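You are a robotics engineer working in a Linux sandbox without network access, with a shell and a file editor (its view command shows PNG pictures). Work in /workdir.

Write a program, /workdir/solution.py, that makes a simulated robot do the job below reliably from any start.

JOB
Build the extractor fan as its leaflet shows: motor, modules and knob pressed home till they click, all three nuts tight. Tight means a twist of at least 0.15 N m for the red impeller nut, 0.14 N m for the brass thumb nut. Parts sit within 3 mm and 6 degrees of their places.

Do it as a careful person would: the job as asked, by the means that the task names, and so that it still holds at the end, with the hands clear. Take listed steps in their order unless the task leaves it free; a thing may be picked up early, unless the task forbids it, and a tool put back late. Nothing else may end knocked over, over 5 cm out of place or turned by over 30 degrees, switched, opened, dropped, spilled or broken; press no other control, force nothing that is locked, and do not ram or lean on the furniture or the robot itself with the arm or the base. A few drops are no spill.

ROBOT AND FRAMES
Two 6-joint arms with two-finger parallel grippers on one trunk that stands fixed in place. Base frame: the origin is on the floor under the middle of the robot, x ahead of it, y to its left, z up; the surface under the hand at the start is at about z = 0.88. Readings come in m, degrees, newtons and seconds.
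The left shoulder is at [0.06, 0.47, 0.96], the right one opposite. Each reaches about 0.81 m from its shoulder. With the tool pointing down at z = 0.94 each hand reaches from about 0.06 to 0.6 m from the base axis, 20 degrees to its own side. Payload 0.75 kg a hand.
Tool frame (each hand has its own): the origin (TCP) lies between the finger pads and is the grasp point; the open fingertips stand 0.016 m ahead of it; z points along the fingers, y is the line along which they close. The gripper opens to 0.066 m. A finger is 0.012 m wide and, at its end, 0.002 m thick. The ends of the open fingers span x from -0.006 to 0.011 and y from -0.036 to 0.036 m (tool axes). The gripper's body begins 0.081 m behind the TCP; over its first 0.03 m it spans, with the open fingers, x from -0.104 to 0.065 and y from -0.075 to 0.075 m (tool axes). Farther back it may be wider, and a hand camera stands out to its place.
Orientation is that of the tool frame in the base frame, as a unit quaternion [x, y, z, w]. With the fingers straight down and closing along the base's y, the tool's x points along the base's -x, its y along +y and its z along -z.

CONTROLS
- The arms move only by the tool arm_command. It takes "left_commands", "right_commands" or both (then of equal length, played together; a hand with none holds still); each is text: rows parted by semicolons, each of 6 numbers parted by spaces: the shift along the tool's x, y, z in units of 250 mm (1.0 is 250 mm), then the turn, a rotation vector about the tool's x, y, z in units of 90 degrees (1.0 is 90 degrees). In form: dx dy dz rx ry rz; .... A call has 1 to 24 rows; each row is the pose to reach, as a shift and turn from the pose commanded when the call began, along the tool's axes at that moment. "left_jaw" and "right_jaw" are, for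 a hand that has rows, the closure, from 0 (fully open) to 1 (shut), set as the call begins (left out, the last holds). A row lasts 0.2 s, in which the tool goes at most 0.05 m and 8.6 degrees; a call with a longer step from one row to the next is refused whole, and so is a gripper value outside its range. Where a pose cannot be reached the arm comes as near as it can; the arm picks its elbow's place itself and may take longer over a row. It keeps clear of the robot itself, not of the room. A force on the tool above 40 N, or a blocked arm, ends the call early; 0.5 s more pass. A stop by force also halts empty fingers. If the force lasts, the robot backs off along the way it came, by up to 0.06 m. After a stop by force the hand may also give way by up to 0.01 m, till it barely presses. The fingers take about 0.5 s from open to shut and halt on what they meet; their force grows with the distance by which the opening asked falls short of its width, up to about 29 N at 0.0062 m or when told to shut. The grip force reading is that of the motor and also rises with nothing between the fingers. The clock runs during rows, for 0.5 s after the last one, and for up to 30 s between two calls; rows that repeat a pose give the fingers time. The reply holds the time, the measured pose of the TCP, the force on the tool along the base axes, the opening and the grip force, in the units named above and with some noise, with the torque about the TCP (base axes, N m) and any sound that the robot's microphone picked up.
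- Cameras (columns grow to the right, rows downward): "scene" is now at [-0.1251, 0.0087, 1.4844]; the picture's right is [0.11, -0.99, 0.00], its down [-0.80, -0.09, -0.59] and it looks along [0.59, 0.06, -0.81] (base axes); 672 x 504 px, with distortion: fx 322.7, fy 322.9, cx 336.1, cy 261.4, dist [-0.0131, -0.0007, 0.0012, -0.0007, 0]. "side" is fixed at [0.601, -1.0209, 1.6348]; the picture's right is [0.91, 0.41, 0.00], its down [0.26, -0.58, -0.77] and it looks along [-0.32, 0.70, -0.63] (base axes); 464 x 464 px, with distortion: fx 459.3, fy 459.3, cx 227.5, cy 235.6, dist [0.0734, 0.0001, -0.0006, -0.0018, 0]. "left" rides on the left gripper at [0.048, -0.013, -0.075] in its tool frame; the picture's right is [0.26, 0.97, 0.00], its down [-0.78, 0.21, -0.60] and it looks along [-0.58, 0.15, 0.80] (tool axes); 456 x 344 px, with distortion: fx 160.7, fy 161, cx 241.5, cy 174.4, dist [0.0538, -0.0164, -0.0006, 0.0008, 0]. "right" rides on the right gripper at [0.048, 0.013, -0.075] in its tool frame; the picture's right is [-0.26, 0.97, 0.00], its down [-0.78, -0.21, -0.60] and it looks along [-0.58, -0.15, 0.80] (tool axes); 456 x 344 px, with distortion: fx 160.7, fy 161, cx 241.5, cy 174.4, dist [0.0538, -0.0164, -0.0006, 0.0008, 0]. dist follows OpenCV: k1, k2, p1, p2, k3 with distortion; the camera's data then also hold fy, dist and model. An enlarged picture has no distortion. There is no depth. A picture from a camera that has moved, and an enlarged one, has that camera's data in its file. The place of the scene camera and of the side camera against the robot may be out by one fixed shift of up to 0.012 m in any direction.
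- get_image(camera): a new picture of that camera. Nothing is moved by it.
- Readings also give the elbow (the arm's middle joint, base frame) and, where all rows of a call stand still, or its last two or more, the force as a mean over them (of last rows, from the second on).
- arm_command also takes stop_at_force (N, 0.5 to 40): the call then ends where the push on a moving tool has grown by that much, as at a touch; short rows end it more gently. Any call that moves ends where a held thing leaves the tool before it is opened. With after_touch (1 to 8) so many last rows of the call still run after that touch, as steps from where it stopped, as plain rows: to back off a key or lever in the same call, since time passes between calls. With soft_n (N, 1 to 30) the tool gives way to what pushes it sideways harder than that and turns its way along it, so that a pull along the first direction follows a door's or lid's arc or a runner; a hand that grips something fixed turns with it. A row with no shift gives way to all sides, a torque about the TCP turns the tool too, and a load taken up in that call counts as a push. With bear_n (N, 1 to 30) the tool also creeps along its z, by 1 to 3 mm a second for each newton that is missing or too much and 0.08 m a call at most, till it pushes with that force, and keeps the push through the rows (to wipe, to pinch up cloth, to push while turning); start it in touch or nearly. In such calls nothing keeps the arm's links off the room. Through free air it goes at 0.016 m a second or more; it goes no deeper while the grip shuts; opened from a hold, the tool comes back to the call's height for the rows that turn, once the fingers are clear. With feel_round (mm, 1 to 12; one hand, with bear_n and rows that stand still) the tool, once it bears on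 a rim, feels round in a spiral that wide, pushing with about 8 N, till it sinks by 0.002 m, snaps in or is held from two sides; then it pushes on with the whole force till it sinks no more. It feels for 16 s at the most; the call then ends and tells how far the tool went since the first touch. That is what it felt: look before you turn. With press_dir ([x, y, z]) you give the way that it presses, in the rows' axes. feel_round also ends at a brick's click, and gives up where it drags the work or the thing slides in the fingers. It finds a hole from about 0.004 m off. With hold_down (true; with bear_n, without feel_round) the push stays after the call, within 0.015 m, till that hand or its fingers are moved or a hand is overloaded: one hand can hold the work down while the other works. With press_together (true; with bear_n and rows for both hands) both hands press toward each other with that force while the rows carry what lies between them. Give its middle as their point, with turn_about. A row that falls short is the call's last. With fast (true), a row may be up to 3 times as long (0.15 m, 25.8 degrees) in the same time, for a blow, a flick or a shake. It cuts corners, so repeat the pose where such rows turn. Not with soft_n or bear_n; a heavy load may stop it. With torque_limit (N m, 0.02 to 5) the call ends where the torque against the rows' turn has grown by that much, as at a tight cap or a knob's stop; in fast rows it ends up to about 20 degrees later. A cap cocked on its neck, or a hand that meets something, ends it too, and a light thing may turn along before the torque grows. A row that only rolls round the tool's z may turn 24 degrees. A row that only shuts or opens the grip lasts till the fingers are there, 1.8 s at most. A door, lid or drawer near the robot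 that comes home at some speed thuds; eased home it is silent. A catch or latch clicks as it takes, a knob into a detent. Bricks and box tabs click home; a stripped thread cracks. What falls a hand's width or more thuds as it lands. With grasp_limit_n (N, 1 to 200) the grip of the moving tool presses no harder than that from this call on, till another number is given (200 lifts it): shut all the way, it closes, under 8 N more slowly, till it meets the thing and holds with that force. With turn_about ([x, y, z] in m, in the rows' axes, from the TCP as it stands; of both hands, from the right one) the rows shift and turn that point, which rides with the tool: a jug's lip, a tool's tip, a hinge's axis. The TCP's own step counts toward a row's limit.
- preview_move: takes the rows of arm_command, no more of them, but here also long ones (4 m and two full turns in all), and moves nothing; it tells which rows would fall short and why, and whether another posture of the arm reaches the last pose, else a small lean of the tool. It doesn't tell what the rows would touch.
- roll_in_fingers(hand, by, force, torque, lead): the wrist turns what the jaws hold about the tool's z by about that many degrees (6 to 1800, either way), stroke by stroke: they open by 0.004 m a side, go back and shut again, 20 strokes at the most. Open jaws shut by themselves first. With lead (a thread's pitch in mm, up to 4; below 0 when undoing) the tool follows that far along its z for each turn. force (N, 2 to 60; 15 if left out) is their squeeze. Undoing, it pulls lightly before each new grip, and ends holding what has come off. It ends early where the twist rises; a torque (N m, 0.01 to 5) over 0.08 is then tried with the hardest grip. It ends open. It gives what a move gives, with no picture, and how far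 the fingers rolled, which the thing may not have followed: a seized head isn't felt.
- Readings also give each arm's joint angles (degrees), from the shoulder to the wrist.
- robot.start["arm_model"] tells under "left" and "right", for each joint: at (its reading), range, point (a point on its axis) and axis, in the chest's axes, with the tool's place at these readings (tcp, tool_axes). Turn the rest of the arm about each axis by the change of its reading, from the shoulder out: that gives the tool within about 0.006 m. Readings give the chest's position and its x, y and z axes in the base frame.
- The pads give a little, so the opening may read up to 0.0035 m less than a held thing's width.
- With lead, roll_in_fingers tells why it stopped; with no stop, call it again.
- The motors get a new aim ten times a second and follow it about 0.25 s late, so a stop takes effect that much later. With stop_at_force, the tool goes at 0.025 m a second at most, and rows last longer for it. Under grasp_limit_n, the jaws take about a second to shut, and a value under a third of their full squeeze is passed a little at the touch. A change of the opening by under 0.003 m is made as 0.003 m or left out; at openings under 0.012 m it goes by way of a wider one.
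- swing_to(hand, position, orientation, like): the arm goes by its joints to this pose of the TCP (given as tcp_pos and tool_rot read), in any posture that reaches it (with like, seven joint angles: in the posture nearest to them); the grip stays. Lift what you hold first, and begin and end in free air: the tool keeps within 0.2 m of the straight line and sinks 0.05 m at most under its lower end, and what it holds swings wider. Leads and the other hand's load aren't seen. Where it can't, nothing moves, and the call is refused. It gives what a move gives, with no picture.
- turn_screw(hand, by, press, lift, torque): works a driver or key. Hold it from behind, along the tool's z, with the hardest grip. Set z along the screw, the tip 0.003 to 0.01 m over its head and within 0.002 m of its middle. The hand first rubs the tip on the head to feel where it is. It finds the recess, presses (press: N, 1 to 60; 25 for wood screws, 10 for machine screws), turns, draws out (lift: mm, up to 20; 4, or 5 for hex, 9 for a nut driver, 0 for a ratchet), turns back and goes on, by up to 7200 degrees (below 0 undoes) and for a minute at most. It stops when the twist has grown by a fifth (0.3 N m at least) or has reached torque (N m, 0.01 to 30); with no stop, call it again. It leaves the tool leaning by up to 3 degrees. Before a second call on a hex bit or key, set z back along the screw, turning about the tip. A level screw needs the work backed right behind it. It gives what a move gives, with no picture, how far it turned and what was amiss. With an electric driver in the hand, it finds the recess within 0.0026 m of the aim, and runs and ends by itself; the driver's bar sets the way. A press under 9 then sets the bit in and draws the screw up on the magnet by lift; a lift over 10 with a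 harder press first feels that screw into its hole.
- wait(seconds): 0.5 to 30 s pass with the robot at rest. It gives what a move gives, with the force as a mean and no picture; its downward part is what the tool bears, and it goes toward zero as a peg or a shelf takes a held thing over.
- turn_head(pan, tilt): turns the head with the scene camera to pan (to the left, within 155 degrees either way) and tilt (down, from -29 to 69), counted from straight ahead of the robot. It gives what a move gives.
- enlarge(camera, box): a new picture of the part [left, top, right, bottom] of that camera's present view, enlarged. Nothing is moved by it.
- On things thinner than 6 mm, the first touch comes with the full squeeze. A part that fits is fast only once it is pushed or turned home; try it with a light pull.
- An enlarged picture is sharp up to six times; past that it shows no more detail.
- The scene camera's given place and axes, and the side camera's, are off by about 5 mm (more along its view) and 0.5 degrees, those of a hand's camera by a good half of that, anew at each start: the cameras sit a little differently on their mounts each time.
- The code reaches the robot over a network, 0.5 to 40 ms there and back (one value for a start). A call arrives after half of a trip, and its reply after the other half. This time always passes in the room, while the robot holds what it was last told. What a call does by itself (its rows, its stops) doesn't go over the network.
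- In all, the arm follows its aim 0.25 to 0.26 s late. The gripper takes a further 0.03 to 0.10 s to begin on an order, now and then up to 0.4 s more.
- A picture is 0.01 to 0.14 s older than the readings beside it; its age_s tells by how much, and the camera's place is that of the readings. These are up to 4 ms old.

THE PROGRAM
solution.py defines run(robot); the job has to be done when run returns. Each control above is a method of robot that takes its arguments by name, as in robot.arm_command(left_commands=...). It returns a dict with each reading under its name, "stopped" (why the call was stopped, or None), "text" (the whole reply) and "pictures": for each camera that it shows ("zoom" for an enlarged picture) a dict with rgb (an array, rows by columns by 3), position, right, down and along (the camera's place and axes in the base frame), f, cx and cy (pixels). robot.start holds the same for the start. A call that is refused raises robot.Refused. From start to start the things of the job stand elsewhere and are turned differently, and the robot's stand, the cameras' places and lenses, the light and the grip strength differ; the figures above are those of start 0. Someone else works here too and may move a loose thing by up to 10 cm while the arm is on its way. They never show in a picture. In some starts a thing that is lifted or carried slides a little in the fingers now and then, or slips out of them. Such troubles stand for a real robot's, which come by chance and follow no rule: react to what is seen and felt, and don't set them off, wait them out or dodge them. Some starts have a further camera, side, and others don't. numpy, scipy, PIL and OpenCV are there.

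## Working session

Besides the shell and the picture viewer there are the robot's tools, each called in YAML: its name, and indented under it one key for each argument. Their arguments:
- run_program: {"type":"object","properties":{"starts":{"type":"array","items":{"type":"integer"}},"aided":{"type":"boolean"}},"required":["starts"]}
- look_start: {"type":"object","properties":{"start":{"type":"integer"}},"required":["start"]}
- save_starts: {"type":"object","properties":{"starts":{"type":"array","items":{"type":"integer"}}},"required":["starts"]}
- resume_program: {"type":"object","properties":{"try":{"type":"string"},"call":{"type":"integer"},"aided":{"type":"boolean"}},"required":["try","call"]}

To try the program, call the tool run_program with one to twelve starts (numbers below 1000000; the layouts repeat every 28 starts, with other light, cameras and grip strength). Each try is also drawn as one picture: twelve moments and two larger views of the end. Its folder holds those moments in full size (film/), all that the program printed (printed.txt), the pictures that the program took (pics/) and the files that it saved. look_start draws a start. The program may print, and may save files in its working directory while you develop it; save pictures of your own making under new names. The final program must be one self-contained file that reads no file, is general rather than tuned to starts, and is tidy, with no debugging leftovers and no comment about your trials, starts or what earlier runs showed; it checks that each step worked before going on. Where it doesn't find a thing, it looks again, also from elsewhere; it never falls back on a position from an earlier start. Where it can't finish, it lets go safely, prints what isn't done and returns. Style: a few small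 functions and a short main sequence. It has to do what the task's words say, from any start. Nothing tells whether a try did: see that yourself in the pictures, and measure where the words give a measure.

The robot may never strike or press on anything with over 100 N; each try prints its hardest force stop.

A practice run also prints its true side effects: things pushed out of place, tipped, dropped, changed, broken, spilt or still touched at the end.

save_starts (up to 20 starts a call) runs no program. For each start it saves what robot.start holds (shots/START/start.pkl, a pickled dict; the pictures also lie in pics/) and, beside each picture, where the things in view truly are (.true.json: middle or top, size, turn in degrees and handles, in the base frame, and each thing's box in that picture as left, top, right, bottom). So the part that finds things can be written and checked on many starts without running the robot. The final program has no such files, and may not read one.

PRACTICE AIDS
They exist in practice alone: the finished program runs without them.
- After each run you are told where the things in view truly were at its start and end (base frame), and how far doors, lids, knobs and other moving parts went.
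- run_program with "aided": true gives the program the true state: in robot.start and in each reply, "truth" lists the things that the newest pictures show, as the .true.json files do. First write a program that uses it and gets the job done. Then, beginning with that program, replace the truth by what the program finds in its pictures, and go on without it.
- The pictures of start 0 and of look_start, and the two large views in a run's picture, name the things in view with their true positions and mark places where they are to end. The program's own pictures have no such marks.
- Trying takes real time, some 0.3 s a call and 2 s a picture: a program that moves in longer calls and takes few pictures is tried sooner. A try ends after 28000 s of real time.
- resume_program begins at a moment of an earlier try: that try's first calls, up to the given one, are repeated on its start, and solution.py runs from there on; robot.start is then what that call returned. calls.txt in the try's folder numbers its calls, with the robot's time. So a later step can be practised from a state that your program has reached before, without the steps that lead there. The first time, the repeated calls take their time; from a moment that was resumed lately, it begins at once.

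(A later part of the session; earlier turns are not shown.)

run_program:
  starts: [177,178,179,180,181,182,183,184,185,186,187,188]

```text
start 177: the program ran to its end; ended at 1322 s after 965 calls; force stops 0; side effects: none; picture: runs/067_start177/film.png
truly, at the start (base frame, m): fan housing middle [0.432, -0.08, 0.934], turned -90.0 degrees; grey duct ring middle [0.477, -0.255, 0.913], turned -90.0 degrees; black impeller middle [0.445, -0.416, 0.903], turned -52.0 degrees; fan cover middle [0.448, 0.207, 0.922], turned -8.0 degrees; fan motor middle [0.376, -0.245, 0.911], turned -137.0 degrees; red impeller nut middle [0.326, -0.363, 0.897], turned 59.0 degrees; blue timer module middle [0.487, 0.055, 0.931], turned -90.0 degrees; green humidity module middle [0.329, -0.016, 0.898], turned 92.0 degrees; yellow capacitor middle [0.405, 0.097, 0.899], turned 62.0 degrees; brass thumb nut middle [0.315, -0.189, 0.892], turned 75.0 degrees; brass thumb nut middle [0.561, -0.336, 0.886], turned -20.0 degrees; blue timer knob middle [0.373, -0.299, 0.896], turned 44.0 degrees; fan parts board middle [0.432, -0.09, 0.884], turned -90.0 degrees; tooth mug middle [0.594, 0.065, 0.928], turned 0.0 degrees; toothbrush middle [0.571, -0.135, 0.888], turned -92.0 degrees; toothbrush middle [0.604, -0.125, 0.888], turned -88.0 degrees
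truly, at the end (base frame, m): fan housing middle [0.431, -0.153, 0.934], turned -90.0 degrees; grey duct ring middle [0.431, -0.126, 0.917], turned -13.0 degrees; black impeller middle [0.431, -0.125, 0.931], turned -45.0 degrees; fan cover middle [0.432, -0.152, 0.948], turned -91.0 degrees; fan motor middle [0.431, -0.126, 0.924], turned -65.0 degrees; red impeller nut middle [0.431, -0.126, 0.953], turned 66.0 degrees; blue timer module middle [0.429, -0.213, 0.935], turned -90.0 degrees; green humidity module middle [0.471, -0.2, 0.915], turned 90.0 degrees; yellow capacitor middle [0.388, -0.21, 0.914], turned 30.0 degrees; brass thumb nut middle [0.382, -0.077, 0.974], turned -135.0 degrees; brass thumb nut middle [0.481, -0.228, 0.974], turned 113.0 degrees; blue timer knob middle [0.429, -0.213, 0.977], turned 44.0 degrees
truly, parts that move: ultraviolet steriliser start button slides from 0 (shut) to 3 (open) mm: -0 at the start, -0 to -0 on the way, -0 at the end; ultrasonic cleaner start button slides from 0 (shut) to 3 (open) mm: -0 at the start, -0 to -0 on the way, -0 at the end; counter top left drawer slides from 0 (shut) to 391 (open) mm: 0 at the start, 0 to 0 on the way, 0 at the end; sensor soap dispenser power button slides from 0 (shut) to 3 (open) mm: -0 at the start, -0 to -0 on the way, -0 at the end
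The fan is built.

start 178: the program ran to its end; ended at 178 s after 251 calls; force stops 0; side effects: none; picture: runs/067_start178/film.png
truly, at the start (base frame, m): fan housing middle [0.332, 0.02, 0.934], turned -90.0 degrees; grey duct ring middle [0.377, -0.155, 0.913], turned -90.0 degrees; black impeller middle [0.384, -0.284, 0.903], turned -90.0 degrees; fan cover middle [0.332, 0.29, 0.922], turned -90.0 degrees; fan motor middle [0.224, -0.146, 0.911], turned 178.0 degrees; red impeller nut middle [0.461, -0.194, 0.892], turned -17.0 degrees; blue timer module middle [0.387, 0.155, 0.931], turned -90.0 degrees; green humidity module middle [0.431, -0.028, 0.898], turned 161.0 degrees; yellow capacitor middle [0.427, 0.291, 0.899], turned -78.0 degrees; brass thumb nut middle [0.27, -0.306, 0.895], turned 89.0 degrees; brass thumb nut middle [0.291, -0.182, 0.895], turned 11.0 degrees; blue timer knob middle [0.211, -0.044, 0.887], turned -179.0 degrees; fan parts board middle [0.332, 0.01, 0.884], turned -90.0 degrees; tooth mug middle [0.494, 0.165, 0.928], turned 0.0 degrees; toothbrush middle [0.471, -0.035, 0.888], turned -92.0 degrees; electric toothbrush button middle [0.622, 0.175, 1.007], slid to -0.0 (shut 0.0, open 0.003)
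truly, at the end (base frame, m): fan housing middle [0.332, 0.02, 0.934], turned -90.0 degrees; grey duct ring middle [0.377, -0.155, 0.913], turned -90.0 degrees; black impeller middle [0.384, -0.284, 0.903], turned -90.0 degrees; fan cover middle [0.332, 0.29, 0.922], turned -90.0 degrees; fan motor middle [0.224, -0.146, 0.911], turned 178.0 degrees; red impeller nut middle [0.461, -0.194, 0.892], turned -17.0 degrees; blue timer module middle [0.387, 0.155, 0.931], turned -90.0 degrees; green humidity module middle [0.431, -0.028, 0.898], turned 161.0 degrees; yellow capacitor middle [0.427, 0.291, 0.899], turned -78.0 degrees; brass thumb nut middle [0.27, -0.306, 0.895], turned 89.0 degrees; brass thumb nut middle [0.291, -0.182, 0.895], turned 11.0 degrees; blue timer knob middle [0.211, -0.044, 0.887], turned -179.0 degrees; fan leaflet middle [0.32, -0.608, 1.013], turned -90.0 degrees; spectacles middle [0.479, -0.345, 0.901], turned -90.0 degrees; ultrasonic cleaner start button middle [0.536, -0.39, 0.927], slid to -0.0 (shut 0.0, open 0.003)
truly, parts that move: electric toothbrush button slides from 0 (shut) to 3 (open) mm: -0 at the start, -0 to -0 on the way, -0 at the end; ultrasonic cleaner start button slides from 0 (shut) to 3 (open) mm: -0 at the start, -0 to -0 on the way, -0 at the end; ultraviolet steriliser start button slides from 0 (shut) to 3 (open) mm: -0 at the start, -0 to -0 on the way, -0 at the end
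the duct ring is not to be seen; trying again
the duct ring is not to be seen; trying again
the duct ring is not to be seen; trying again
the duct ring is not to be seen; trying again
the duct ring is not to be seen; trying again
the duct ring is not to be seen; trying again
the duct ring is not to be seen; trying again
the duct ring is not to be seen; trying again
the duct ring is not to be seen; trying again
the duct ring is not to be seen
Not done: duct ring, motor, impeller, red nut, humidity module, capacitor, timer module, cover, brass nut, brass nut, knob

start 179: the program ran to its end; ended at 1369 s after 986 calls; force stops 0; side effects: none; picture: runs/067_start179/film.png
truly, at the start (base frame, m): fan housing middle [0.482, -0.03, 0.934], turned -90.0 degrees; grey duct ring middle [0.527, -0.205, 0.913], turned -90.0 degrees; black impeller middle [0.504, -0.34, 0.903], turned -98.0 degrees; fan cover middle [0.536, 0.307, 0.921], turned 164.0 degrees; fan motor middle [0.367, -0.065, 0.911], turned -127.0 degrees; red impeller nut middle [0.608, -0.257, 0.893], turned -51.0 degrees; blue timer module middle [0.537, 0.105, 0.931], turned -90.0 degrees; green humidity module middle [0.4, 0.173, 0.898], turned -145.0 degrees; yellow capacitor middle [0.389, 0.071, 0.899], turned 90.0 degrees; brass thumb nut middle [0.407, -0.266, 0.895], turned 156.0 degrees; brass thumb nut middle [0.361, -0.346, 0.886], turned 137.0 degrees; blue timer knob middle [0.363, -0.124, 0.889], turned 92.0 degrees; fan parts board middle [0.482, -0.04, 0.884], turned -90.0 degrees; toothbrush middle [0.621, -0.085, 0.888], turned -92.0 degrees; tooth mug middle [0.644, 0.115, 0.928], turned 0.0 degrees; toothbrush middle [0.654, -0.075, 0.888], turned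 -88.0 degrees
truly, at the end (base frame, m): fan housing middle [0.495, -0.234, 0.934], turned -90.0 degrees; grey duct ring middle [0.494, -0.206, 0.917], turned -27.0 degrees; black impeller middle [0.495, -0.206, 0.931], turned -98.0 degrees; fan cover middle [0.495, -0.233, 0.948], turned -90.0 degrees; fan motor middle [0.495, -0.207, 0.924], turned 63.0 degrees; red impeller nut middle [0.495, -0.207, 0.953], turned -80.0 degrees; blue timer module middle [0.493, -0.294, 0.935], turned 90.0 degrees; green humidity module middle [0.535, -0.281, 0.915], turned -89.0 degrees; yellow capacitor middle [0.452, -0.292, 0.914], turned 75.0 degrees; brass thumb nut middle [0.545, -0.308, 0.974], turned -162.0 degrees; brass thumb nut middle [0.444, -0.159, 0.974], turned 152.0 degrees; blue timer knob middle [0.493, -0.294, 0.977], turned 150.0 degrees
truly, parts that move: counter top left drawer slides from 0 (shut) to 391 (open) mm: 0 at the start, 0 to 0 on the way, 0 at the end; ultraviolet steriliser start button slides from 0 (shut) to 3 (open) mm: -0 at the start, -0 to -0 on the way, -0 at the end; washing machine start button slides from 0 (shut) to 3 (open) mm: -0 at the start, -0 to -0 on the way, -0 at the end
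The fan is built.

start 180: the program ran to its end; ended at 1350 s after 1010 calls; force stops 0; side effects: none; picture: runs/067_start180/film.png
truly, at the start (base frame, m): fan housing middle [0.332, 0.02, 0.934], turned -90.0 degrees; grey duct ring middle [0.377, -0.155, 0.913], turned -90.0 degrees; black impeller middle [0.37, -0.32, 0.903], turned 132.0 degrees; fan cover middle [0.368, 0.289, 0.922], turned -8.0 degrees; fan motor middle [0.267, -0.154, 0.911], turned 139.0 degrees; red impeller nut middle [0.213, -0.158, 0.893], turned -164.0 degrees; blue timer module middle [0.387, 0.155, 0.931], turned -90.0 degrees; green humidity module middle [0.472, 0.109, 0.889], turned -102.0 degrees; yellow capacitor middle [0.226, 0.075, 0.899], turned -32.0 degrees; brass thumb nut middle [0.224, -0.227, 0.895], turned 72.0 degrees; brass thumb nut middle [0.286, -0.231, 0.895], turned 113.0 degrees; blue timer knob middle [0.224, -0.307, 0.896], turned 80.0 degrees; fan parts board middle [0.332, 0.01, 0.884], turned -90.0 degrees; tooth mug middle [0.494, 0.165, 0.928], turned 0.0 degrees; sensor soap dispenser power button middle [0.609, 0.315, 1.054], slid to -0.0 (shut 0.0, open 0.003); toothbrush middle [0.471, -0.035, 0.888], turned -92.0 degrees
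truly, at the end (base frame, m): fan housing middle [0.312, -0.032, 0.934], turned -48.0 degrees; grey duct ring middle [0.294, -0.011, 0.917], turned 12.0 degrees; black impeller middle [0.294, -0.01, 0.931], turned -92.0 degrees; fan cover middle [0.312, -0.032, 0.948], turned -49.0 degrees; fan motor middle [0.294, -0.011, 0.924], turned -81.0 degrees; red impeller nut middle [0.294, -0.011, 0.953], turned 110.0 degrees; blue timer module middle [0.351, -0.078, 0.935], turned -48.0 degrees; green humidity module middle [0.373, -0.04, 0.915], turned -47.0 degrees; yellow capacitor middle [0.319, -0.104, 0.914], turned -153.0 degrees; brass thumb nut middle [0.4, -0.054, 0.974], turned 26.0 degrees; brass thumb nut middle [0.225, -0.009, 0.974], turned 153.0 degrees; blue timer knob middle [0.351, -0.078, 0.976], turned 137.0 degrees; fan leaflet middle [0.334, -0.605, 1.013], turned -90.0 degrees; spectacles middle [0.479, -0.345, 0.901], turned -90.0 degrees; ultrasonic cleaner start button middle [0.536, -0.39, 0.927], slid to -0.0 (shut 0.0, open 0.003)
truly, parts that move: sensor soap dispenser power button slides from 0 (shut) to 3 (open) mm: -0 at the start, -0 to -0 on the way, -0 at the end; ultraviolet steriliser start button slides from 0 (shut) to 3 (open) mm: -0 at the start, -0 to -0 on the way, -0 at the end; counter top left drawer slides from 0 (shut) to 391 (open) mm: 0 at the start, 0 to 0 on the way, 0 at the end; ultrasonic cleaner start button slides from 0 (shut) to 3 (open) mm: -0 at the start, -0 to -0 on the way, -0 at the end
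the brass nut is not where it was; trying again
The fan is built.

start 181: the program ran to its end; ended at 1243 s after 940 calls; force stops 0; side effects: none; picture: runs/067_start181/film.png
truly, at the start (base frame, m): fan housing middle [0.332, 0.02, 0.934], turned -90.0 degrees; grey duct ring middle [0.39, -0.139, 0.913], turned -2.0 degrees; black impeller middle [0.384, -0.284, 0.903], turned -90.0 degrees; fan cover middle [0.374, 0.336, 0.922], turned 37.0 degrees; fan motor middle [0.235, -0.147, 0.911], turned -66.0 degrees; red impeller nut middle [0.275, -0.235, 0.897], turned -139.0 degrees; blue timer module middle [0.387, 0.155, 0.931], turned -90.0 degrees; green humidity module middle [0.235, 0.012, 0.898], turned 8.0 degrees; yellow capacitor middle [0.258, 0.19, 0.899], turned 54.0 degrees; brass thumb nut middle [0.228, -0.2, 0.895], turned -25.0 degrees; brass thumb nut middle [0.215, -0.254, 0.892], turned 37.0 degrees; blue timer knob middle [0.309, -0.316, 0.896], turned -128.0 degrees; fan parts board middle [0.332, 0.01, 0.884], turned -90.0 degrees; tooth mug middle [0.494, 0.165, 0.928], turned 0.0 degrees; toothbrush middle [0.471, -0.035, 0.888], turned -92.0 degrees; toothbrush middle [0.504, -0.025, 0.888], turned -88.0 degrees
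truly, at the end (base frame, m): fan housing middle [0.291, -0.086, 0.934], turned -83.0 degrees; grey duct ring middle [0.288, -0.06, 0.917], turned 65.0 degrees; black impeller middle [0.286, -0.06, 0.931], turned 4.0 degrees; fan cover middle [0.291, -0.086, 0.948], turned -84.0 degrees; fan motor middle [0.286, -0.06, 0.924], turned 118.0 degrees; red impeller nut middle [0.286, -0.06, 0.953], turned -118.0 degrees; blue timer module middle [0.296, -0.146, 0.935], turned -83.0 degrees; green humidity module middle [0.336, -0.128, 0.915], turned 97.0 degrees; yellow capacitor middle [0.255, -0.149, 0.914], turned 142.0 degrees; brass thumb nut middle [0.349, -0.155, 0.974], turned 42.0 degrees; brass thumb nut middle [0.232, -0.018, 0.974], turned -39.0 degrees; blue timer knob middle [0.295, -0.147, 0.977], turned -122.0 degrees; fan leaflet middle [0.322, -0.618, 1.013], turned -92.0 degrees; spectacles middle [0.479, -0.345, 0.901], turned -90.0 degrees
truly, parts that move: ultraviolet steriliser start button slides from 0 (shut) to 3 (open) mm: -0 at the start, -0 to -0 on the way, -0 at the end; ultrasonic cleaner start button slides from 0 (shut) to 3 (open) mm: -0 at the start, -0 to -0 on the way, -0 at the end; counter top left drawer slides from 0 (shut) to 391 (open) mm: 0 at the start, 0 to 0 on the way, 0 at the end; electric toothbrush button slides from 0 (shut) to 3 (open) mm: -0 at the start, -0 to -0 on the way, -0 at the end; sensor soap dispenser power button slides from 0 (shut) to 3 (open) mm: -0 at the start, -0 to -0 on the way, -0 at the end
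The fan is built.

start 182: the program ran to its end; ended at 1530 s after 1131 calls; force stops 5, the hardest at 40 N; side effects: none; picture: runs/067_start182/film.png
truly, at the start (base frame, m): fan housing middle [0.478, 0.057, 0.934], turned -179.0 degrees; grey duct ring middle [0.527, -0.155, 0.913], turned -90.0 degrees; black impeller middle [0.498, -0.295, 0.903], turned -101.0 degrees; fan cover middle [0.539, 0.325, 0.922], turned -51.0 degrees; fan motor middle [0.375, -0.316, 0.911], turned -90.0 degrees; red impeller nut middle [0.454, -0.042, 0.897], turned -103.0 degrees; blue timer module middle [0.537, 0.155, 0.931], turned -90.0 degrees; green humidity module middle [0.377, 0.247, 0.898], turned 134.0 degrees; yellow capacitor middle [0.503, 0.177, 0.899], turned -21.0 degrees; brass thumb nut middle [0.399, -0.168, 0.895], turned 58.0 degrees; brass thumb nut middle [0.366, -0.224, 0.892], turned 71.0 degrees; blue timer knob middle [0.575, -0.355, 0.896], turned 121.0 degrees; fan parts board middle [0.482, 0.01, 0.884], turned -90.0 degrees; toothbrush middle [0.621, -0.035, 0.888], turned -92.0 degrees; tooth mug middle [0.644, 0.165, 0.928], turned 0.0 degrees; toothbrush middle [0.654, -0.025, 0.888], turned -88.0 degrees
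truly, at the end (base frame, m): fan housing middle [0.469, -0.168, 0.934], turned -85.0 degrees; grey duct ring middle [0.466, -0.141, 0.917], turned 67.0 degrees; black impeller middle [0.466, -0.142, 0.931], turned 19.0 degrees; fan cover middle [0.469, -0.169, 0.948], turned -86.0 degrees; fan motor middle [0.466, -0.141, 0.924], turned -167.0 degrees; red impeller nut middle [0.466, -0.141, 0.953], turned -160.0 degrees; blue timer module middle [0.471, -0.229, 0.935], turned -85.0 degrees; green humidity module middle [0.512, -0.212, 0.915], turned 95.0 degrees; yellow capacitor middle [0.43, -0.23, 0.914], turned -144.0 degrees; brass thumb nut middle [0.524, -0.239, 0.974], turned 144.0 degrees; brass thumb nut middle [0.413, -0.098, 0.974], turned 101.0 degrees; blue timer knob middle [0.471, -0.229, 0.976], turned -131.0 degrees; fan leaflet middle [0.476, -0.61, 1.013], turned -91.0 degrees
truly, parts that move: sensor soap dispenser power button slides from 0 (shut) to 3 (open) mm: -0 at the start, -0 to -0 on the way, -0 at the end; ultrasonic cleaner start button slides from 0 (shut) to 3 (open) mm: -0 at the start, -0 to -0 on the way, -0 at the end; ultraviolet steriliser start button slides from 0 (shut) to 3 (open) mm: -0 at the start, -0 to -0 on the way, -0 at the end; counter top left drawer slides from 0 (shut) to 391 (open) mm: 0 at the start, 0 to 0 on the way, 0 at the end; washing machine start button slides from 0 (shut) to 3 (open) mm: -0 at the start, -0 to -0 on the way, -0 at the end; washing machine programme dial turns from 0 (shut) to 240 (open) degrees: -0 at the start, -0 to -0 on the way, -0 at the end; ultrasonic cleaner lid turns from 0 (shut) to 98 (open) degrees: -0 at the start, -0 to -0 on the way, -0 at the end
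the housing is not where it was; trying again
there is no room to put the humidity module down; trying again
The fan is built.

start 183: the program ran to its end; ended at 1408 s after 1069 calls; force stops 0; side effects: none; picture: runs/067_start183/film.png
truly, at the start (base frame, m): fan housing middle [0.432, 0.02, 0.934], turned -90.0 degrees; grey duct ring middle [0.493, -0.169, 0.913], turned 89.0 degrees; black impeller middle [0.484, -0.284, 0.903], turned -90.0 degrees; fan cover middle [0.432, 0.29, 0.922], turned -90.0 degrees; fan motor middle [0.37, -0.125, 0.92], turned -90.0 degrees; red impeller nut middle [0.329, -0.196, 0.897], turned 92.0 degrees; blue timer module middle [0.487, 0.155, 0.931], turned -90.0 degrees; green humidity module middle [0.533, -0.057, 0.898], turned 30.0 degrees; yellow capacitor middle [0.338, -0.007, 0.899], turned -176.0 degrees; brass thumb nut middle [0.334, -0.261, 0.895], turned 89.0 degrees; brass thumb nut middle [0.445, -0.357, 0.895], turned -150.0 degrees; blue timer knob middle [0.396, -0.379, 0.889], turned -179.0 degrees; fan parts board middle [0.432, 0.01, 0.884], turned -90.0 degrees; toothbrush middle [0.571, -0.035, 0.888], turned -92.0 degrees; tooth mug middle [0.594, 0.165, 0.928], turned 0.0 degrees; toothbrush middle [0.604, -0.025, 0.888], turned -88.0 degrees
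truly, at the end (base frame, m): fan housing middle [0.413, -0.097, 0.934], turned -75.0 degrees; grey duct ring middle [0.406, -0.071, 0.917], turned 163.0 degrees; black impeller middle [0.405, -0.071, 0.931], turned -13.0 degrees; fan cover middle [0.413, -0.098, 0.948], turned -74.0 degrees; fan motor middle [0.406, -0.071, 0.924], turned -53.0 degrees; red impeller nut middle [0.406, -0.071, 0.953], turned -85.0 degrees; blue timer module middle [0.427, -0.156, 0.935], turned -75.0 degrees; green humidity module middle [0.464, -0.132, 0.915], turned 106.0 degrees; yellow capacitor middle [0.387, -0.165, 0.914], turned 150.0 degrees; brass thumb nut middle [0.345, -0.039, 0.974], turned 67.0 degrees; brass thumb nut middle [0.481, -0.156, 0.974], turned -175.0 degrees; blue timer knob middle [0.426, -0.156, 0.977], turned -30.0 degrees; fan leaflet middle [0.417, -0.632, 1.013], turned -91.0 degrees
truly, parts that move: ultraviolet steriliser start button slides from 0 (shut) to 3 (open) mm: -0 at the start, -0 to -0 on the way, -0 at the end; counter top left drawer slides from 0 (shut) to 391 (open) mm: 0 at the start, 0 to 0 on the way, 0 at the end; ultrasonic cleaner start button slides from 0 (shut) to 3 (open) mm: -0 at the start, -0 to -0 on the way, -0 at the end; sensor soap dispenser power button slides from 0 (shut) to 3 (open) mm: -0 at the start, -0 to -0 on the way, -0 at the end; washing machine start button slides from 0 (shut) to 3 (open) mm: -0 at the start, -0 to -0 on the way, -0 at the end
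The fan is built.

start 184: the program ran to its end; ended at 1500 s after 1099 calls; force stops 0; side effects: none; picture: runs/067_start184/film.png
truly, at the start (base frame, m): fan housing middle [0.482, 0.07, 0.934], turned -90.0 degrees; grey duct ring middle [0.527, -0.105, 0.913], turned -90.0 degrees; black impeller middle [0.534, -0.234, 0.903], turned -90.0 degrees; fan cover middle [0.451, 0.388, 0.922], turned -59.0 degrees; fan motor middle [0.381, -0.075, 0.911], turned 152.0 degrees; red impeller nut middle [0.365, -0.145, 0.893], turned -104.0 degrees; blue timer module middle [0.537, 0.205, 0.931], turned -90.0 degrees; green humidity module middle [0.361, 0.202, 0.894], turned 6.0 degrees; yellow capacitor middle [0.448, 0.184, 0.899], turned 128.0 degrees; brass thumb nut middle [0.429, -0.289, 0.895], turned -111.0 degrees; brass thumb nut middle [0.375, -0.282, 0.895], turned 70.0 degrees; blue timer knob middle [0.446, -0.13, 0.896], turned 12.0 degrees; fan parts board middle [0.482, 0.06, 0.884], turned -90.0 degrees; tooth mug middle [0.644, 0.215, 0.928], turned 0.0 degrees; toothbrush middle [0.621, 0.015, 0.888], turned -92.0 degrees; dental retainer middle [0.639, -0.15, 0.885], turned 0.0 degrees
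truly, at the end (base frame, m): fan housing middle [0.456, -0.12, 0.934], turned 70.0 degrees; grey duct ring middle [0.447, -0.145, 0.917], turned 87.0 degrees; black impeller middle [0.448, -0.146, 0.931], turned 124.0 degrees; fan cover middle [0.456, -0.12, 0.948], turned 69.0 degrees; fan motor middle [0.447, -0.145, 0.924], turned -71.0 degrees; red impeller nut middle [0.447, -0.145, 0.953], turned -40.0 degrees; blue timer module middle [0.478, -0.064, 0.936], turned 69.0 degrees; green humidity module middle [0.435, -0.062, 0.915], turned -110.0 degrees; yellow capacitor middle [0.517, -0.08, 0.914], turned -6.0 degrees; brass thumb nut middle [0.478, -0.207, 0.974], turned -141.0 degrees; brass thumb nut middle [0.435, -0.032, 0.974], turned -20.0 degrees; blue timer knob middle [0.478, -0.064, 0.977], turned 124.0 degrees; fan leaflet middle [0.473, -0.602, 1.013], turned -88.0 degrees
truly, parts that move: ultraviolet steriliser start button slides from 0 (shut) to 3 (open) mm: -0 at the start, -0 to -0 on the way, -0 at the end; counter top left drawer slides from 0 (shut) to 391 (open) mm: 0 at the start, 0 to 0 on the way, 0 at the end; ultrasonic cleaner start button slides from 0 (shut) to 3 (open) mm: -0 at the start, -0 to -0 on the way, -0 at the end; electric toothbrush button slides from 0 (shut) to 3 (open) mm: -0 at the start, -0 to -0 on the way, -0 at the end; sensor soap dispenser power button slides from 0 (shut) to 3 (open) mm: -0 at the start, -0 to -0 on the way, -0 at the end; washing machine start button slides from 0 (shut) to 3 (open) mm: -0 at the start, -0 to -0 on the way, -0 at the end
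the brass nut is not in the fingers as it was; trying again
The fan is built.

start 185: the program ran to its end; ended at 1554 s after 1087 calls; force stops 0; side effects: none; picture: runs/067_start185/film.png
truly, at the start (base frame, m): fan housing middle [0.482, 0.07, 0.934], turned -90.0 degrees; grey duct ring middle [0.527, -0.105, 0.913], turned -90.0 degrees; black impeller middle [0.534, -0.234, 0.903], turned -90.0 degrees; fan cover middle [0.541, 0.389, 0.922], turned -98.0 degrees; fan motor middle [0.425, -0.091, 0.911], turned 0.0 degrees; red impeller nut middle [0.45, -0.194, 0.897], turned -77.0 degrees; blue timer module middle [0.537, 0.205, 0.931], turned -90.0 degrees; green humidity module middle [0.381, -0.002, 0.898], turned 87.0 degrees; yellow capacitor middle [0.383, 0.269, 0.899], turned 55.0 degrees; brass thumb nut middle [0.385, -0.31, 0.895], turned 86.0 degrees; brass thumb nut middle [0.433, -0.3, 0.895], turned -77.0 degrees; blue timer knob middle [0.456, -0.252, 0.896], turned -70.0 degrees; fan parts board middle [0.482, 0.06, 0.884], turned -90.0 degrees; tooth mug middle [0.644, 0.215, 0.928], turned 0.0 degrees; toothbrush middle [0.621, 0.015, 0.888], turned -92.0 degrees; toothbrush middle [0.654, 0.025, 0.888], turned -88.0 degrees
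truly, at the end (base frame, m): fan housing middle [0.475, -0.116, 0.934], turned -33.0 degrees; grey duct ring middle [0.451, -0.102, 0.917], turned -18.0 degrees; black impeller middle [0.452, -0.101, 0.931], turned -86.0 degrees; fan cover middle [0.474, -0.116, 0.948], turned -33.0 degrees; fan motor middle [0.451, -0.102, 0.924], turned -113.0 degrees; red impeller nut middle [0.451, -0.102, 0.953], turned -5.0 degrees; blue timer module middle [0.524, -0.15, 0.935], turned 148.0 degrees; green humidity module middle [0.536, -0.108, 0.915], turned 147.0 degrees; brass thumb nut middle [0.565, -0.115, 0.974], turned 111.0 degrees; brass thumb nut middle [0.384, -0.118, 0.974], turned 131.0 degrees; blue timer knob middle [0.523, -0.151, 0.976], turned 2.0 degrees; fan leaflet middle [0.471, -0.553, 1.013], turned -90.0 degrees
truly, parts that move: ultraviolet steriliser start button slides from 0 (shut) to 3 (open) mm: -0 at the start, -0 to -0 on the way, -0 at the end; counter top left drawer slides from 0 (shut) to 391 (open) mm: 0 at the start, 0 to 0 on the way, 0 at the end; ultrasonic cleaner start button slides from 0 (shut) to 3 (open) mm: -0 at the start, -0 to -0 on the way, -0 at the end
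The fan is built.

start 186: the program ran to its end; ended at 1308 s after 931 calls; force stops 0; side effects: none; picture: runs/067_start186/film.png
truly, at the start (base frame, m): fan housing middle [0.382, -0.13, 0.934], turned -90.0 degrees; grey duct ring middle [0.427, -0.305, 0.913], turned -90.0 degrees; black impeller middle [0.404, -0.44, 0.903], turned -126.0 degrees; fan cover middle [0.34, 0.134, 0.922], turned -101.0 degrees; fan motor middle [0.32, -0.275, 0.92], turned -90.0 degrees; red impeller nut middle [0.476, -0.211, 0.897], turned -85.0 degrees; blue timer module middle [0.437, 0.005, 0.931], turned -90.0 degrees; green humidity module middle [0.486, 0.14, 0.898], turned 173.0 degrees; yellow capacitor middle [0.276, -0.041, 0.899], turned 35.0 degrees; brass thumb nut middle [0.48, -0.102, 0.895], turned -158.0 degrees; brass thumb nut middle [0.55, -0.311, 0.886], turned 56.0 degrees; blue timer knob middle [0.277, -0.382, 0.896], turned -179.0 degrees; fan parts board middle [0.382, -0.14, 0.884], turned -90.0 degrees; tooth mug middle [0.544, 0.015, 0.928], turned 0.0 degrees; toothbrush middle [0.521, -0.185, 0.888], turned -92.0 degrees; toothbrush middle [0.554, -0.175, 0.888], turned -88.0 degrees
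truly, at the end (base frame, m): fan housing middle [0.341, -0.162, 0.934], turned -92.0 degrees; grey duct ring middle [0.343, -0.134, 0.917], turned -29.0 degrees; black impeller middle [0.342, -0.134, 0.931], turned -88.0 degrees; fan cover middle [0.34, -0.162, 0.948], turned -92.0 degrees; fan motor middle [0.342, -0.134, 0.924], turned -24.0 degrees; red impeller nut middle [0.342, -0.134, 0.953], turned 171.0 degrees; blue timer module middle [0.337, -0.221, 0.935], turned 89.0 degrees; green humidity module middle [0.38, -0.21, 0.915], turned -92.0 degrees; yellow capacitor middle [0.296, -0.218, 0.914], turned 136.0 degrees; brass thumb nut middle [0.389, -0.238, 0.974], turned 175.0 degrees; brass thumb nut middle [0.293, -0.085, 0.974], turned 22.0 degrees; blue timer knob middle [0.337, -0.221, 0.977], turned -151.0 degrees; fan parts board middle [0.382, -0.14, 0.884], turned -90.0 degrees
truly, parts that move: ultraviolet steriliser start button slides from 0 (shut) to 3 (open) mm: -0 at the start, -0 to -0 on the way, -0 at the end; counter top left drawer slides from 0 (shut) to 391 (open) mm: 0 at the start, 0 to 0 on the way, 0 at the end; ultrasonic cleaner start button slides from 0 (shut) to 3 (open) mm: -0 at the start, -0 to -0 on the way, -0 at the end; sensor soap dispenser power button slides from 0 (shut) to 3 (open) mm: -0 at the start, -0 to -0 on the way, -0 at the end; electric toothbrush button slides from 0 (shut) to 3 (open) mm: -0 at the start, -0 to -0 on the way, -0 at the end; washing machine start button slides from 0 (shut) to 3 (open) mm: -0 at the start, -0 to -0 on the way, -0 at the end
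The fan is built.

start 187: the program ran to its end; ended at 1348 s after 1020 calls; force stops 0; side effects: none; picture: runs/067_start187/film.png
truly, at the start (base frame, m): fan housing middle [0.375, -0.129, 0.934], turned -90.0 degrees; grey duct ring middle [0.421, -0.304, 0.913], turned -90.0 degrees; black impeller middle [0.388, -0.425, 0.903], turned 101.0 degrees; fan cover middle [0.472, 0.17, 0.921], turned -103.0 degrees; fan motor middle [0.274, -0.261, 0.911], turned 166.0 degrees; red impeller nut middle [0.279, -0.373, 0.897], turned -114.0 degrees; blue timer module middle [0.43, 0.006, 0.931], turned -90.0 degrees; green humidity module middle [0.271, -0.011, 0.898], turned 35.0 degrees; yellow capacitor middle [0.469, -0.013, 0.899], turned 66.0 degrees; brass thumb nut middle [0.343, -0.26, 0.895], turned -92.0 degrees; brass thumb nut middle [0.52, -0.355, 0.891], turned 53.0 degrees; blue timer knob middle [0.278, -0.466, 0.896], turned 26.0 degrees; fan parts board middle [0.375, -0.139, 0.884], turned -90.0 degrees; tooth mug middle [0.544, 0.015, 0.928], turned 0.0 degrees; toothbrush middle [0.521, -0.185, 0.888], turned -92.0 degrees; sensor soap dispenser power button middle [0.659, 0.165, 1.054], slid to -0.0 (shut 0.0, open 0.003)
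truly, at the end (base frame, m): fan housing middle [0.374, -0.124, 0.934], turned -93.0 degrees; grey duct ring middle [0.376, -0.096, 0.917], turned -31.0 degrees; black impeller middle [0.376, -0.097, 0.931], turned 113.0 degrees; fan cover middle [0.374, -0.123, 0.948], turned -93.0 degrees; fan motor middle [0.376, -0.096, 0.924], turned 141.0 degrees; red impeller nut middle [0.376, -0.096, 0.953], turned -121.0 degrees; blue timer module middle [0.37, -0.183, 0.935], turned -93.0 degrees; green humidity module middle [0.412, -0.173, 0.915], turned -93.0 degrees; yellow capacitor middle [0.328, -0.179, 0.914], turned 163.0 degrees; brass thumb nut middle [0.42, -0.201, 0.974], turned -140.0 degrees; brass thumb nut middle [0.328, -0.046, 0.974], turned 75.0 degrees; blue timer knob middle [0.37, -0.183, 0.977], turned 53.0 degrees; fan parts board middle [0.375, -0.139, 0.884], turned -90.0 degrees
truly, parts that move: sensor soap dispenser power button slides from 0 (shut) to 3 (open) mm: -0 at the start, -0 to -0 on the way, -0 at the end; electric toothbrush button slides from 0 (shut) to 3 (open) mm: -0 at the start, -0 to -0 on the way, -0 at the end; ultraviolet steriliser start button slides from 0 (shut) to 3 (open) mm: -0 at the start, -0 to -0 on the way, -0 at the end; ultrasonic cleaner start button slides from 0 (shut) to 3 (open) mm: -0 at the start, -0 to -0 on the way, -0 at the end; counter top left drawer slides from 0 (shut) to 391 (open) mm: 0 at the start, 0 to 0 on the way, 0 at the end; washing machine start button slides from 0 (shut) to 3 (open) mm: -0 at the start, -0 to -0 on the way, -0 at the end
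The fan is built.

start 188: the program ran to its end; ended at 1525 s after 1134 calls; force stops 0; side effects: none; picture: runs/067_start188/film.png
truly, at the start (base frame, m): fan housing middle [0.482, 0.02, 0.934], turned -90.0 degrees; grey duct ring middle [0.527, -0.155, 0.913], turned -90.0 degrees; black impeller middle [0.506, -0.324, 0.903], turned 161.0 degrees; fan cover middle [0.5, 0.325, 0.922], turned -156.0 degrees; fan motor middle [0.42, -0.125, 0.92], turned -90.0 degrees; red impeller nut middle [0.737, -0.195, 0.888], turned 29.0 degrees; blue timer module middle [0.537, 0.155, 0.931], turned -90.0 degrees; green humidity module middle [0.356, -0.018, 0.892], turned -90.0 degrees; yellow capacitor middle [0.392, 0.088, 0.899], turned 2.0 degrees; brass thumb nut middle [0.361, -0.413, 0.886], turned -176.0 degrees; brass thumb nut middle [0.361, -0.159, 0.886], turned 108.0 degrees; blue timer knob middle [0.609, -0.165, 0.887], turned -99.0 degrees; fan parts board middle [0.482, 0.01, 0.884], turned -90.0 degrees; toothbrush middle [0.621, -0.035, 0.888], turned -92.0 degrees; tooth mug middle [0.644, 0.165, 0.928], turned 0.0 degrees; dental retainer middle [0.639, -0.2, 0.885], turned 0.0 degrees
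truly, at the end (base frame, m): fan housing middle [0.444, -0.06, 0.934], turned -92.0 degrees; grey duct ring middle [0.445, -0.034, 0.917], turned -44.0 degrees; black impeller middle [0.444, -0.033, 0.931], turned -57.0 degrees; fan cover middle [0.445, -0.061, 0.948], turned -92.0 degrees; fan motor middle [0.445, -0.034, 0.924], turned -60.0 degrees; red impeller nut middle [0.445, -0.034, 0.953], turned 80.0 degrees; blue timer module middle [0.44, -0.121, 0.936], turned -92.0 degrees; green humidity module middle [0.483, -0.109, 0.915], turned -92.0 degrees; yellow capacitor middle [0.399, -0.117, 0.914], turned 148.0 degrees; brass thumb nut middle [0.492, -0.137, 0.974], turned 170.0 degrees; brass thumb nut middle [0.396, 0.016, 0.974], turned 144.0 degrees; blue timer knob middle [0.44, -0.121, 0.977], turned -64.0 degrees; fan leaflet middle [0.484, -0.605, 1.013], turned -90.0 degrees
truly, parts that move: ultraviolet steriliser start button slides from 0 (shut) to 3 (open) mm: -0 at the start, -0 to -0 on the way, -0 at the end; counter top left drawer slides from 0 (shut) to 391 (open) mm: 0 at the start, 0 to 0 on the way, 0 at the end; ultrasonic cleaner start button slides from 0 (shut) to 3 (open) mm: -0 at the start, -0 to -0 on the way, -0 at the end; ultrasonic cleaner lid turns from 0 (shut) to 98 (open) degrees: -0 at the start, -0 to -0 on the way, -0 at the end; sensor soap dispenser power button slides from 0 (shut) to 3 (open) mm: -0 at the start, -0 to -0 on the way, -0 at the end; washing machine start button slides from 0 (shut) to 3 (open) mm: -0 at the start, -0 to -0 on the way, -0 at the end
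The fan is built.
```

```bash
cd /workdir && ls runs/067_start178 runs/067_start178/pics | head -50; head -40 runs/067_start178/calls.txt | cut -c1-160; cat src/j_find.py
```

```text
runs/067_start178:
calls.txt
film
film.png
pics
printed.txt
solution.py

runs/067_start178/pics:
000_left.json
000_left.png
000_right.json
000_right.png
000_scene.json
000_scene.png
000_side.json
000_side.png
004_scene.json
004_scene.png
005_zoom.json
005_zoom.png
006_zoom.json
006_zoom.png
007_zoom.json
007_zoom.png
008_zoom.json
008_zoom.png
009_zoom.json
009_zoom.png
012_zoom.json
012_zoom.png
013_left.json
013_left.png
014_zoom.json
014_zoom.png
016_zoom.json
016_zoom.png
019_zoom.json
019_zoom.png
021_zoom.json
021_zoom.png
025_zoom.json
025_zoom.png
026_right.json
026_right.png
027_zoom.json
027_zoom.png
030_zoom.json
030_zoom.png
032_zoom.json
1 2.5 s arm_command
2 5.2 s arm_command
3 5.3 s get_image
4 5.7 s enlarge
5 5.8 s enlarge
6 5.8 s enlarge
7 5.9 s enlarge
8 8.6 s enlarge
9 11.9 s arm_command
10 11.9 s enlarge
11 12.1 s get_image
12 12.1 s enlarge
13 15.3 s arm_command
14 15.3 s enlarge
15 17.1 s arm_command
16 17.1 s enlarge
17 18.3 s arm_command
18 18.3 s enlarge
19 22.6 s arm_command
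20 26.1 s arm_command
21 26.1 s enlarge
22 26.2 s get_image
23 26.2 s enlarge
24 28.6 s arm_command
25 28.7 s enlarge
26 29.8 s arm_command
27 29.8 s enlarge
28 32.2 s arm_command
29 32.2 s enlarge
30 35.0 s arm_command
31 35.0 s get_image
32 35.4 s enlarge
33 35.7 s enlarge
34 35.8 s enlarge
35 35.8 s enlarge
36 36.0 s enlarge
37 38.4 s enlarge
38 38.9 s enlarge
39 39.7 s enlarge
40 42.1 s enlarge
# ---------------------------------------------------------------- finding the parts

def grid(xs, ys, z=0):
    return np.stack(np.broadcast_arrays(xs[:, None], ys, z), -1)


FOUND, SURE = 0.35, 0.41
STEP = 3 * MM
SOCKETS = Shape().box(17.5, 12.5, FLOOR, 11, GREEN_SOCKET, wall=3).box(17.5, 12.5, FLOOR, 11, BLUE_SOCKET, wall=3)
SPOTS = grid(np.arange(-0.15, 0.3, STEP), np.arange(-0.44, 0.5, STEP))


def wooden(view, points, share):
    """Which points show the board, given that it is the warmest thing among them and takes up at least that share."""
    warmth = view.tones(points) @ [1, -1, 0]
    return abs(warmth - np.quantile(warmth, 1 - share / 2)) < 0.1


def take_tint(rig, lens, view):
    """Notes the board's colour as a camera shows it."""
    points = apply(rig.board, grid(np.linspace(-0.1, 0.1, 30), np.linspace(-0.36, 0.36, 90), MM).reshape(-1, 3))
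    points = points[view.shows(points, rig.others())]
    lens.tint = np.median(view.tones(points[wooden(view, points, 0.4)]), 0)


def find_board(rig):
    """Finds the board as a warm-coloured oblong, and then by its edges."""
    view, cell, guesses = rig.view(), 4 * MM, []
    for yaw in range(-12, 13):
        points = grid(np.arange(0.1, 0.72, cell), np.arange(-0.75, 0.65, cell), BOARD) @ rot(Z * yaw).T
        wood = wooden(view, points, 0.1).astype(float)
        inner, whole, outer = (cv2.boxFilter(wood, -1, (191 + k, 57 + k), normalize=False) for k in (-6, 0, 6))
        contrast = (2 * whole - inner - outer) / (6 * (191 + 57))
        k = np.unravel_index(contrast.argmax(), contrast.shape)
        guesses.append((contrast[k], pose(rot(Z * yaw), points[k] + 3 * MM * X)))
    contrast, T = max(guesses, key=lambda guess: guess[0])
    fit = register([view], BOARD_SHAPE, T, leeway(0.4 * Z, np.array([1.5, 2.5, 0])))
    if contrast < 0.25 or fit.score < 0.3:
        rig.call("turn_head", pan=0, tilt=48)
        rig.lenses["scene"] = View(rig.picture("scene", None))
        raise Trouble("the board is not to be seen")
    rig.board = fit.T
    take_tint(rig, rig.lenses["scene"], view)
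    find_leaflet(rig, view)


def find_leaflet(rig, view):
    """Finds where the white leaflet begins, which leans back at the board's right end."""
    ys = np.arange(-0.385, -0.52, -2 * MM)
    edges = np.linspace([-0.093, 0, 0], [0.027, 0, 0.208], 40) + ys[:, None, None] * Y
    brightness = view.tones(apply(rig.board, edges))[..., 2]
    rise = np.clip(brightness[3:] - brightness[:-3], 0, 0.5).mean(1)
    rig.leaflet = rig.board @ shift(Y * ys[np.argmax(rise > 0.8 * rise.max()) + 1])


def coloured(rig, view, part, points):
    """From 0 to 1, how well each point shows the part's colour, unless a known thing of that colour accounts for it."""
    like = view.likeness(points, part.colour)
    if part.name == "brass nut":
        like = np.maximum(like, 0.6 * (view.tones(points)[..., 2] > np.log(250)))
    alike = [(other.shape, other.T) for other in (rig.housing, *rig.parts)
             if other is not part and other.T is not None and norm(np.subtract(other.colour[0], part.colour[0])[:2]) < 0.2]
    if part is not rig.housing and not rig.cover.mounted:
        alike.append((SOCKETS, rig.housing.T))
    likely = like > 0.1
    if likely.any() and part is not rig.housing:
        like[likely] *= view.shows(view.ground(view.project(points[likely]), COUNTER), alike, 1.5 * MM)
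    return like


def patches(rig, views, part):
    """Points where the views show a patch of the part's colour and size, the best ones first."""
    points = apply(rig.board, SPOTS + min(part.skin[:, 2].mean(), 0.03) * Z)
    share = np.max([coloured(rig, view, part, points) for view in views], 0)
    share *= np.where((abs(SPOTS[..., :2]) < [0.115, 0.385]).all(2), 1, 0.5)
    width = part.skin.std(0).mean() * 0.85 / STEP
    patch = ndimage.gaussian_filter(share, width, mode="nearest") - ndimage.gaussian_filter(share, 2 * width, mode="nearest")
    peaks = (patch == ndimage.maximum_filter(patch, int(5 * width))) & (patch > 0.015)
    return points[peaks][np.argsort(-patch[peaks])]


def hiding(rig, part, T):
    """What may hide a part at T. The housing takes along what is mounted on it."""
    riding = rig.mounted if part is rig.housing else []
    return rig.others(part, *riding) + [(each.shape, T @ each.home) for each in riding]


def surroundings(part, centre, room):
    return centre + (part.radius + room) * np.vstack([np.eye(3), -np.eye(3)])


def colour_match(rig, view, part, T, others):
    """How much of the part's surface in that pose shows its colour."""
    points = apply(T, part.skin[::len(part.skin) // 400 + 1])
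    points = points[view.shows(points + unit(view.eye - points) * 1.5 * MM, [(part.shape, T)])]
    seen = view.shows(points, others)
    if not seen.any():
        return 0
    at_home = part is not rig.housing and part.sits_in(rig.housing, T)
    like = view.likeness(points, part.colour) if at_home else coloured(rig, view, part, points)
    return like[seen].sum() / ((seen.sum() + len(seen)) / 2)


def edge_match(view, part, T, others):
    """How well the picture's edges follow the part's outline, in all of its directions."""
    points, along = view.outline(part.shape, T)
    clear = view.shows(apply(T, points), others, MM)
    if clear.sum() < 10:
        return 0
    uv, normals = view.trace(points[clear], along[clear], T)
    gap, weight = view.nearest_edges(uv, normals, 2)
    cell = 1.5 * MM * view.scale(T[:3, 3])
    _, which, crowd = np.unique(np.round(uv / cell), axis=0, return_inverse=True, return_counts=True)
    ways = np.array([toward(a)[:2] for a in range(0, 180, 30)])
    shares = (normals @ ways.T) ** 8 / crowd[which.ravel(), None]
    hits = (weight * np.exp(-(gap / 1.6) ** 2)) @ shares / (shares.sum(0) + 0.02 * shares.sum())
    return np.exp(np.log(hits + 0.01).mean())


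def merit(rig, view, part, T):
    """How well the view bears out that the part is at T."""
    others = hiding(rig, part, T)
    return edge_match(view, part, T, others) * colour_match(rig, view, part, T, others) ** 0.2


def grounded(terrain, view, part, T):
    """The pose, moved along the camera's line of sight till it rests on what is there."""
    ray = apply(T, part.middle) - view.eye
    poses = np.tile(T, (125, 1, 1))
    poses[:, :3, 3] += np.outer(np.arange(95, -30, -1) * MM + BOARD - apply(T, part.shape.corners)[:, 2].min(), ray / ray[2])
    lack = terrain.lack(poses, part.coarse, BARE)
    return poses[max(np.flatnonzero((lack < 0.5 * MM) & (np.maximum.accumulate(lack) < part.radius)), default=95)]


def seated(rig, view, part, point):
    """If the point is near the part's place in the housing, the poses there that fit the view."""
    home = None if part is rig.housing else rig.housing.T @ part.home
    if home is None or norm(np.cross(unit(point - view.eye), apply(home, part.middle) - point)) > 0.025:
        return []
    spread = leeway(np.array([1, 1, 6]), np.array([3, 3, 0.7]))
    return [register([view], part.shape, home @ pose(rot(Z * spin)), spread, others=rig.others(part), keep=1).T
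            for spin in (range(0, 51, 10) if part.name == "impeller" else [0])]


def standing(rig, view, part, point, stances):
    """The poses near a point that fit the view, for the likeliest of some stances."""
    terrain, guesses, found = Terrain(rig, part, *(each for each in rig.parts if part is rig.housing or not each.mounted)), [], []
    wide = leeway(0, np.array([1, 1, 0]) * min(0.3 * part.radius / MM, 25))
    for turn in stances:
        T = grounded(terrain, view, part, pose(turn, point - turn @ part.skin.mean(0)))
        search = Search(view, part.shape, T, wide, point, hiding(rig, part, T))
        if len(search.uv) > 10:
            z, step = search.shifts(1)
            T = nudged(T, point, wide @ (z[0] @ search.basis))
            guesses.append((search.scores(z, 0.6 * step + 0.4)[0] + coloured(rig, view, part, apply(T, part.coarse)).mean(), T))
    for _, T in sorted(guesses, key=lambda guess: -guess[0])[:8]:
        tilt = 0 if part is rig.housing else 3 if part.radius > 0.05 and T[2, 2] > 0.99 else 8
        spread = leeway(np.array([tilt, tilt, 6]), np.array([2, 2, 0]) + 0.04 * part.radius / MM)
        for share in (1, 0.4):
            T = grounded(terrain, view, part, T)
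            T = register([view], part.shape, T, spread * share, others=hiding(rig, part, T), keep=1).T
        found.append(T)
    return found


def recognise(rig, view, part, point):
    """The pose near a point that explains the view best, however the part stands or lies, after its merit."""
    found = [(0, None), *((merit(rig, view, part, T), T) for T in seated(rig, view, part, point))]
    for stances in part.stances():
        found += [(merit(rig, view, part, T), T) for T in standing(rig, view, part, point, stances)]
        best = max(found, key=lambda each: each[0])
        if best[0] > SURE or part is rig.housing:
            break
    return best


def mark_vote(view, part, T, others):
    """Positive if the view shows the part's marks where they would be in that pose, negative if it shows none."""
    vote = 0
    for spot, surround, normal in part.marks:
        points = apply(T, np.vstack([spot, surround]))
        facing = unit(view.eye - points.mean(0)) @ T[:3, :3] @ normal
        if facing > 0.3 and view.shows(points, others).mean() > 0.85:
            colours = np.log(sample(view.rgb, view.project(points)) + 10)
            lighter = colours[:len(spot)] - np.median(colours[len(spot):], 0)
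            contrast = np.percentile(norm(np.minimum(lighter, 0) if normal[2] < 0 else lighter, axis=1), 75)
            vote += facing * np.clip(np.log(contrast / 0.3 + 1e-3), -1, 1)
    return vote


def check_ends(view, part, others):
    """Weighs which end of the part is its top; tells whether that changed."""
    part.votes += mark_vote(view, part, part.T, others) - mark_vote(view, part, part.T @ part.flip, others)
    flipped = part.votes < 0
    if flipped:
        part.T, part.votes = part.T @ part.flip, -part.votes
    return flipped


def locate(rig, look, views, part):
    """Looks closer at the likeliest patches in some views till one is the part. Tells whether one was."""
    best = (0, None, None)
    for point in patches(rig, views, part)[:6]:
        if best[0] < SURE:
            view = look(surroundings(part, point, 12 * MM))
            best = max(best, (*recognise(rig, view, part, point), view), key=lambda each: each[0])
    if best[0] > FOUND and part is rig.housing:
        rig.move_housing(pose(rot(Z * heading(best[1][:3, 0])), best[2].ground(best[2].project(best[1][:3, 3]), BOARD)[0]))
    elif best[0] > FOUND:
        part.T, part.votes = best[1], 0
        check_ends(best[2], part, rig.others(part))
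    return best[0] > FOUND


def overview(rig):
    """Enlarged views of the head's camera that cover the board and what is round it."""
    return [rig.view(apply(rig.board, strip.reshape(-1, 3))) for strip in np.array_split(SPOTS[::21], 3, axis=1)]


def find_housing(rig):
    if rig.housing.T is not None:
        rig.doubt_housing(2, 3)
        if rig.sight_housing([rig.view(rig.housing.corners)]) is not None:
            return
    if locate(rig, rig.view, overview(rig), rig.housing):
        rig.doubt_housing(2, 20)
        if rig.sight_housing([rig.view(rig.housing.corners)]) is not None:
            return
    raise Trouble("the housing is not to be seen")


def has_moved(rig, part):
    """Whether the head's camera shows that a part is no longer where it was."""
    others = rig.others(part)
    if rig.lenses["scene"].shows(apply(part.T, part.coarse), others).mean() < 0.6:
        return False
    view = rig.view(surroundings(part, part.centre, 12 * MM))
    return merit(rig, view, part, register([view], part.shape, part.T, leeway(2, 2), others=others).T) < FOUND - 0.03


def survey(rig):
    """Checks with the head's camera where the housing and the loose parts are."""
    park(rig)
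    find_housing(rig)
    lost = [part for part in rig.parts if not part.mounted and (part.T is None or has_moved(rig, part))]
    for part in lost:
        part.T = None
    views = overview(rig) if lost else []
    for part in sorted(lost, key=lambda part: -part.radius):
        locate(rig, rig.view, views, part)


def look_from_above(rig, terrain, points, distances, facing=0 * Z):
    """Takes a hand to where its camera sees most of some points, if it can from along that axis. Gives its arm."""
    best, target = (-np.inf, None, None), points.mean(0)
    for arm in rig.arms:
        poses = vantages(arm, target, distances)
        poses = poses[Terrain(rig).admits(shift(-0.02 * Z) @ poses, WIDEST, WIDE)]
        eyes = (poses @ arm.mount)[:, :3, 3]
        worth = (terrain.in_sight(points, eyes).mean(1) + np.minimum(abs(unit(eyes - target) @ facing), 0.55)
                 - norm(eyes - target, axis=1) - abs(arm.chain.joints(poses) - arm.q).max(1) / 400
                 - norm(target - arm.chain.shoulder))
        if worth.max(initial=-np.inf) > best[0]:
            best = worth.max(), arm, poses[worth.argmax()]
    if best[1] is None:
        raise Trouble("no hand can look there")
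    park(rig, best[1])
    travel(*best[1:], gap=WIDEST)
    return best[1]


def seek(rig, parts):
    """Looks for parts with the hands' cameras, first where the head's camera can't see."""
    terrain = Terrain(rig)
    points = apply(rig.board, SPOTS[7:-38:6, 10:-30:6] + 12 * MM * Z).reshape(-1, 3)
    points = points[terrain.in_sight(points, 9 * Z[None])[0]]
    doubt = np.where(terrain.in_sight(points, rig.lenses["scene"].eye[None])[0], 0.15, 1)
    near = norm(points[:, None] - points, axis=2) < 0.07
    for _ in range(8):
        if all(part.T is not None for part in parts):
            return
        chosen = near[(near @ doubt).argmax()]
        with suppress(Trouble):
            arm = look_from_above(rig, terrain, points[chosen & (doubt > 0.9 * doubt[chosen].mean())], (0.13, 0.18))
            view = arm.view()
            for part in parts:
                if part.T is None:
                    locate(rig, arm.view, [view], part)
            close_by = norm(points - view.eye, axis=1) < 0.3
            doubt[terrain.in_sight(points, view.eye[None])[0] & view.shows(points) & close_by] *= 0.1
        doubt[chosen] *= 0.3


def inspect(rig, part):
    """Makes sure from above how a part lies, and whether it sits in its place."""
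    distances = np.array([0.07, 0.1, 0.14]) + part.radius
    facing = part.T[:3, :3] @ part.marks[0][2] if part.marks else 0 * Z
    points = apply(part.T, part.coarse[::len(part.coarse) // 60 + 1])
    arm = look_from_above(rig, Terrain(rig, part), points, distances, facing)
    if norm((rig.housing.T @ part.home - part.T)[:2, 3]) < 0.02 and part is not rig.cover:
        rig.doubt_housing(2, 4)
        rig.sight_housing([arm.view(rig.housing.corners)], arm)
    view = arm.view(surroundings(part, part.centre, 15 * MM))
    T = register([view], part.shape, part.T, leeway(4, np.array([3, 3, 0.7])), others=rig.others(part)).T
    worth = merit(rig, view, part, T)
    afresh = recognise(rig, view, part, points.mean(0))
    if afresh[0] > worth + 0.02:
        (worth, T), part.votes = afresh, 0
    if worth < FOUND - 0.03:
        part.T, part.mounted = None, False
        raise Trouble(f"the {part.name} is not to be seen")
    part.T = T
    check_ends(view, part, rig.others(part))
    part.mounted = part.fixing != "click" and part.sits_in(rig.housing, T)


def track_down(rig, part):
    """Inspects a part, after seeking it if it is lost. One that is nowhere else may be in its place."""
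    seek(rig, [part])
    if part.T is None:
        part.T = rig.housing.T @ part.home
    inspect(rig, part)
```

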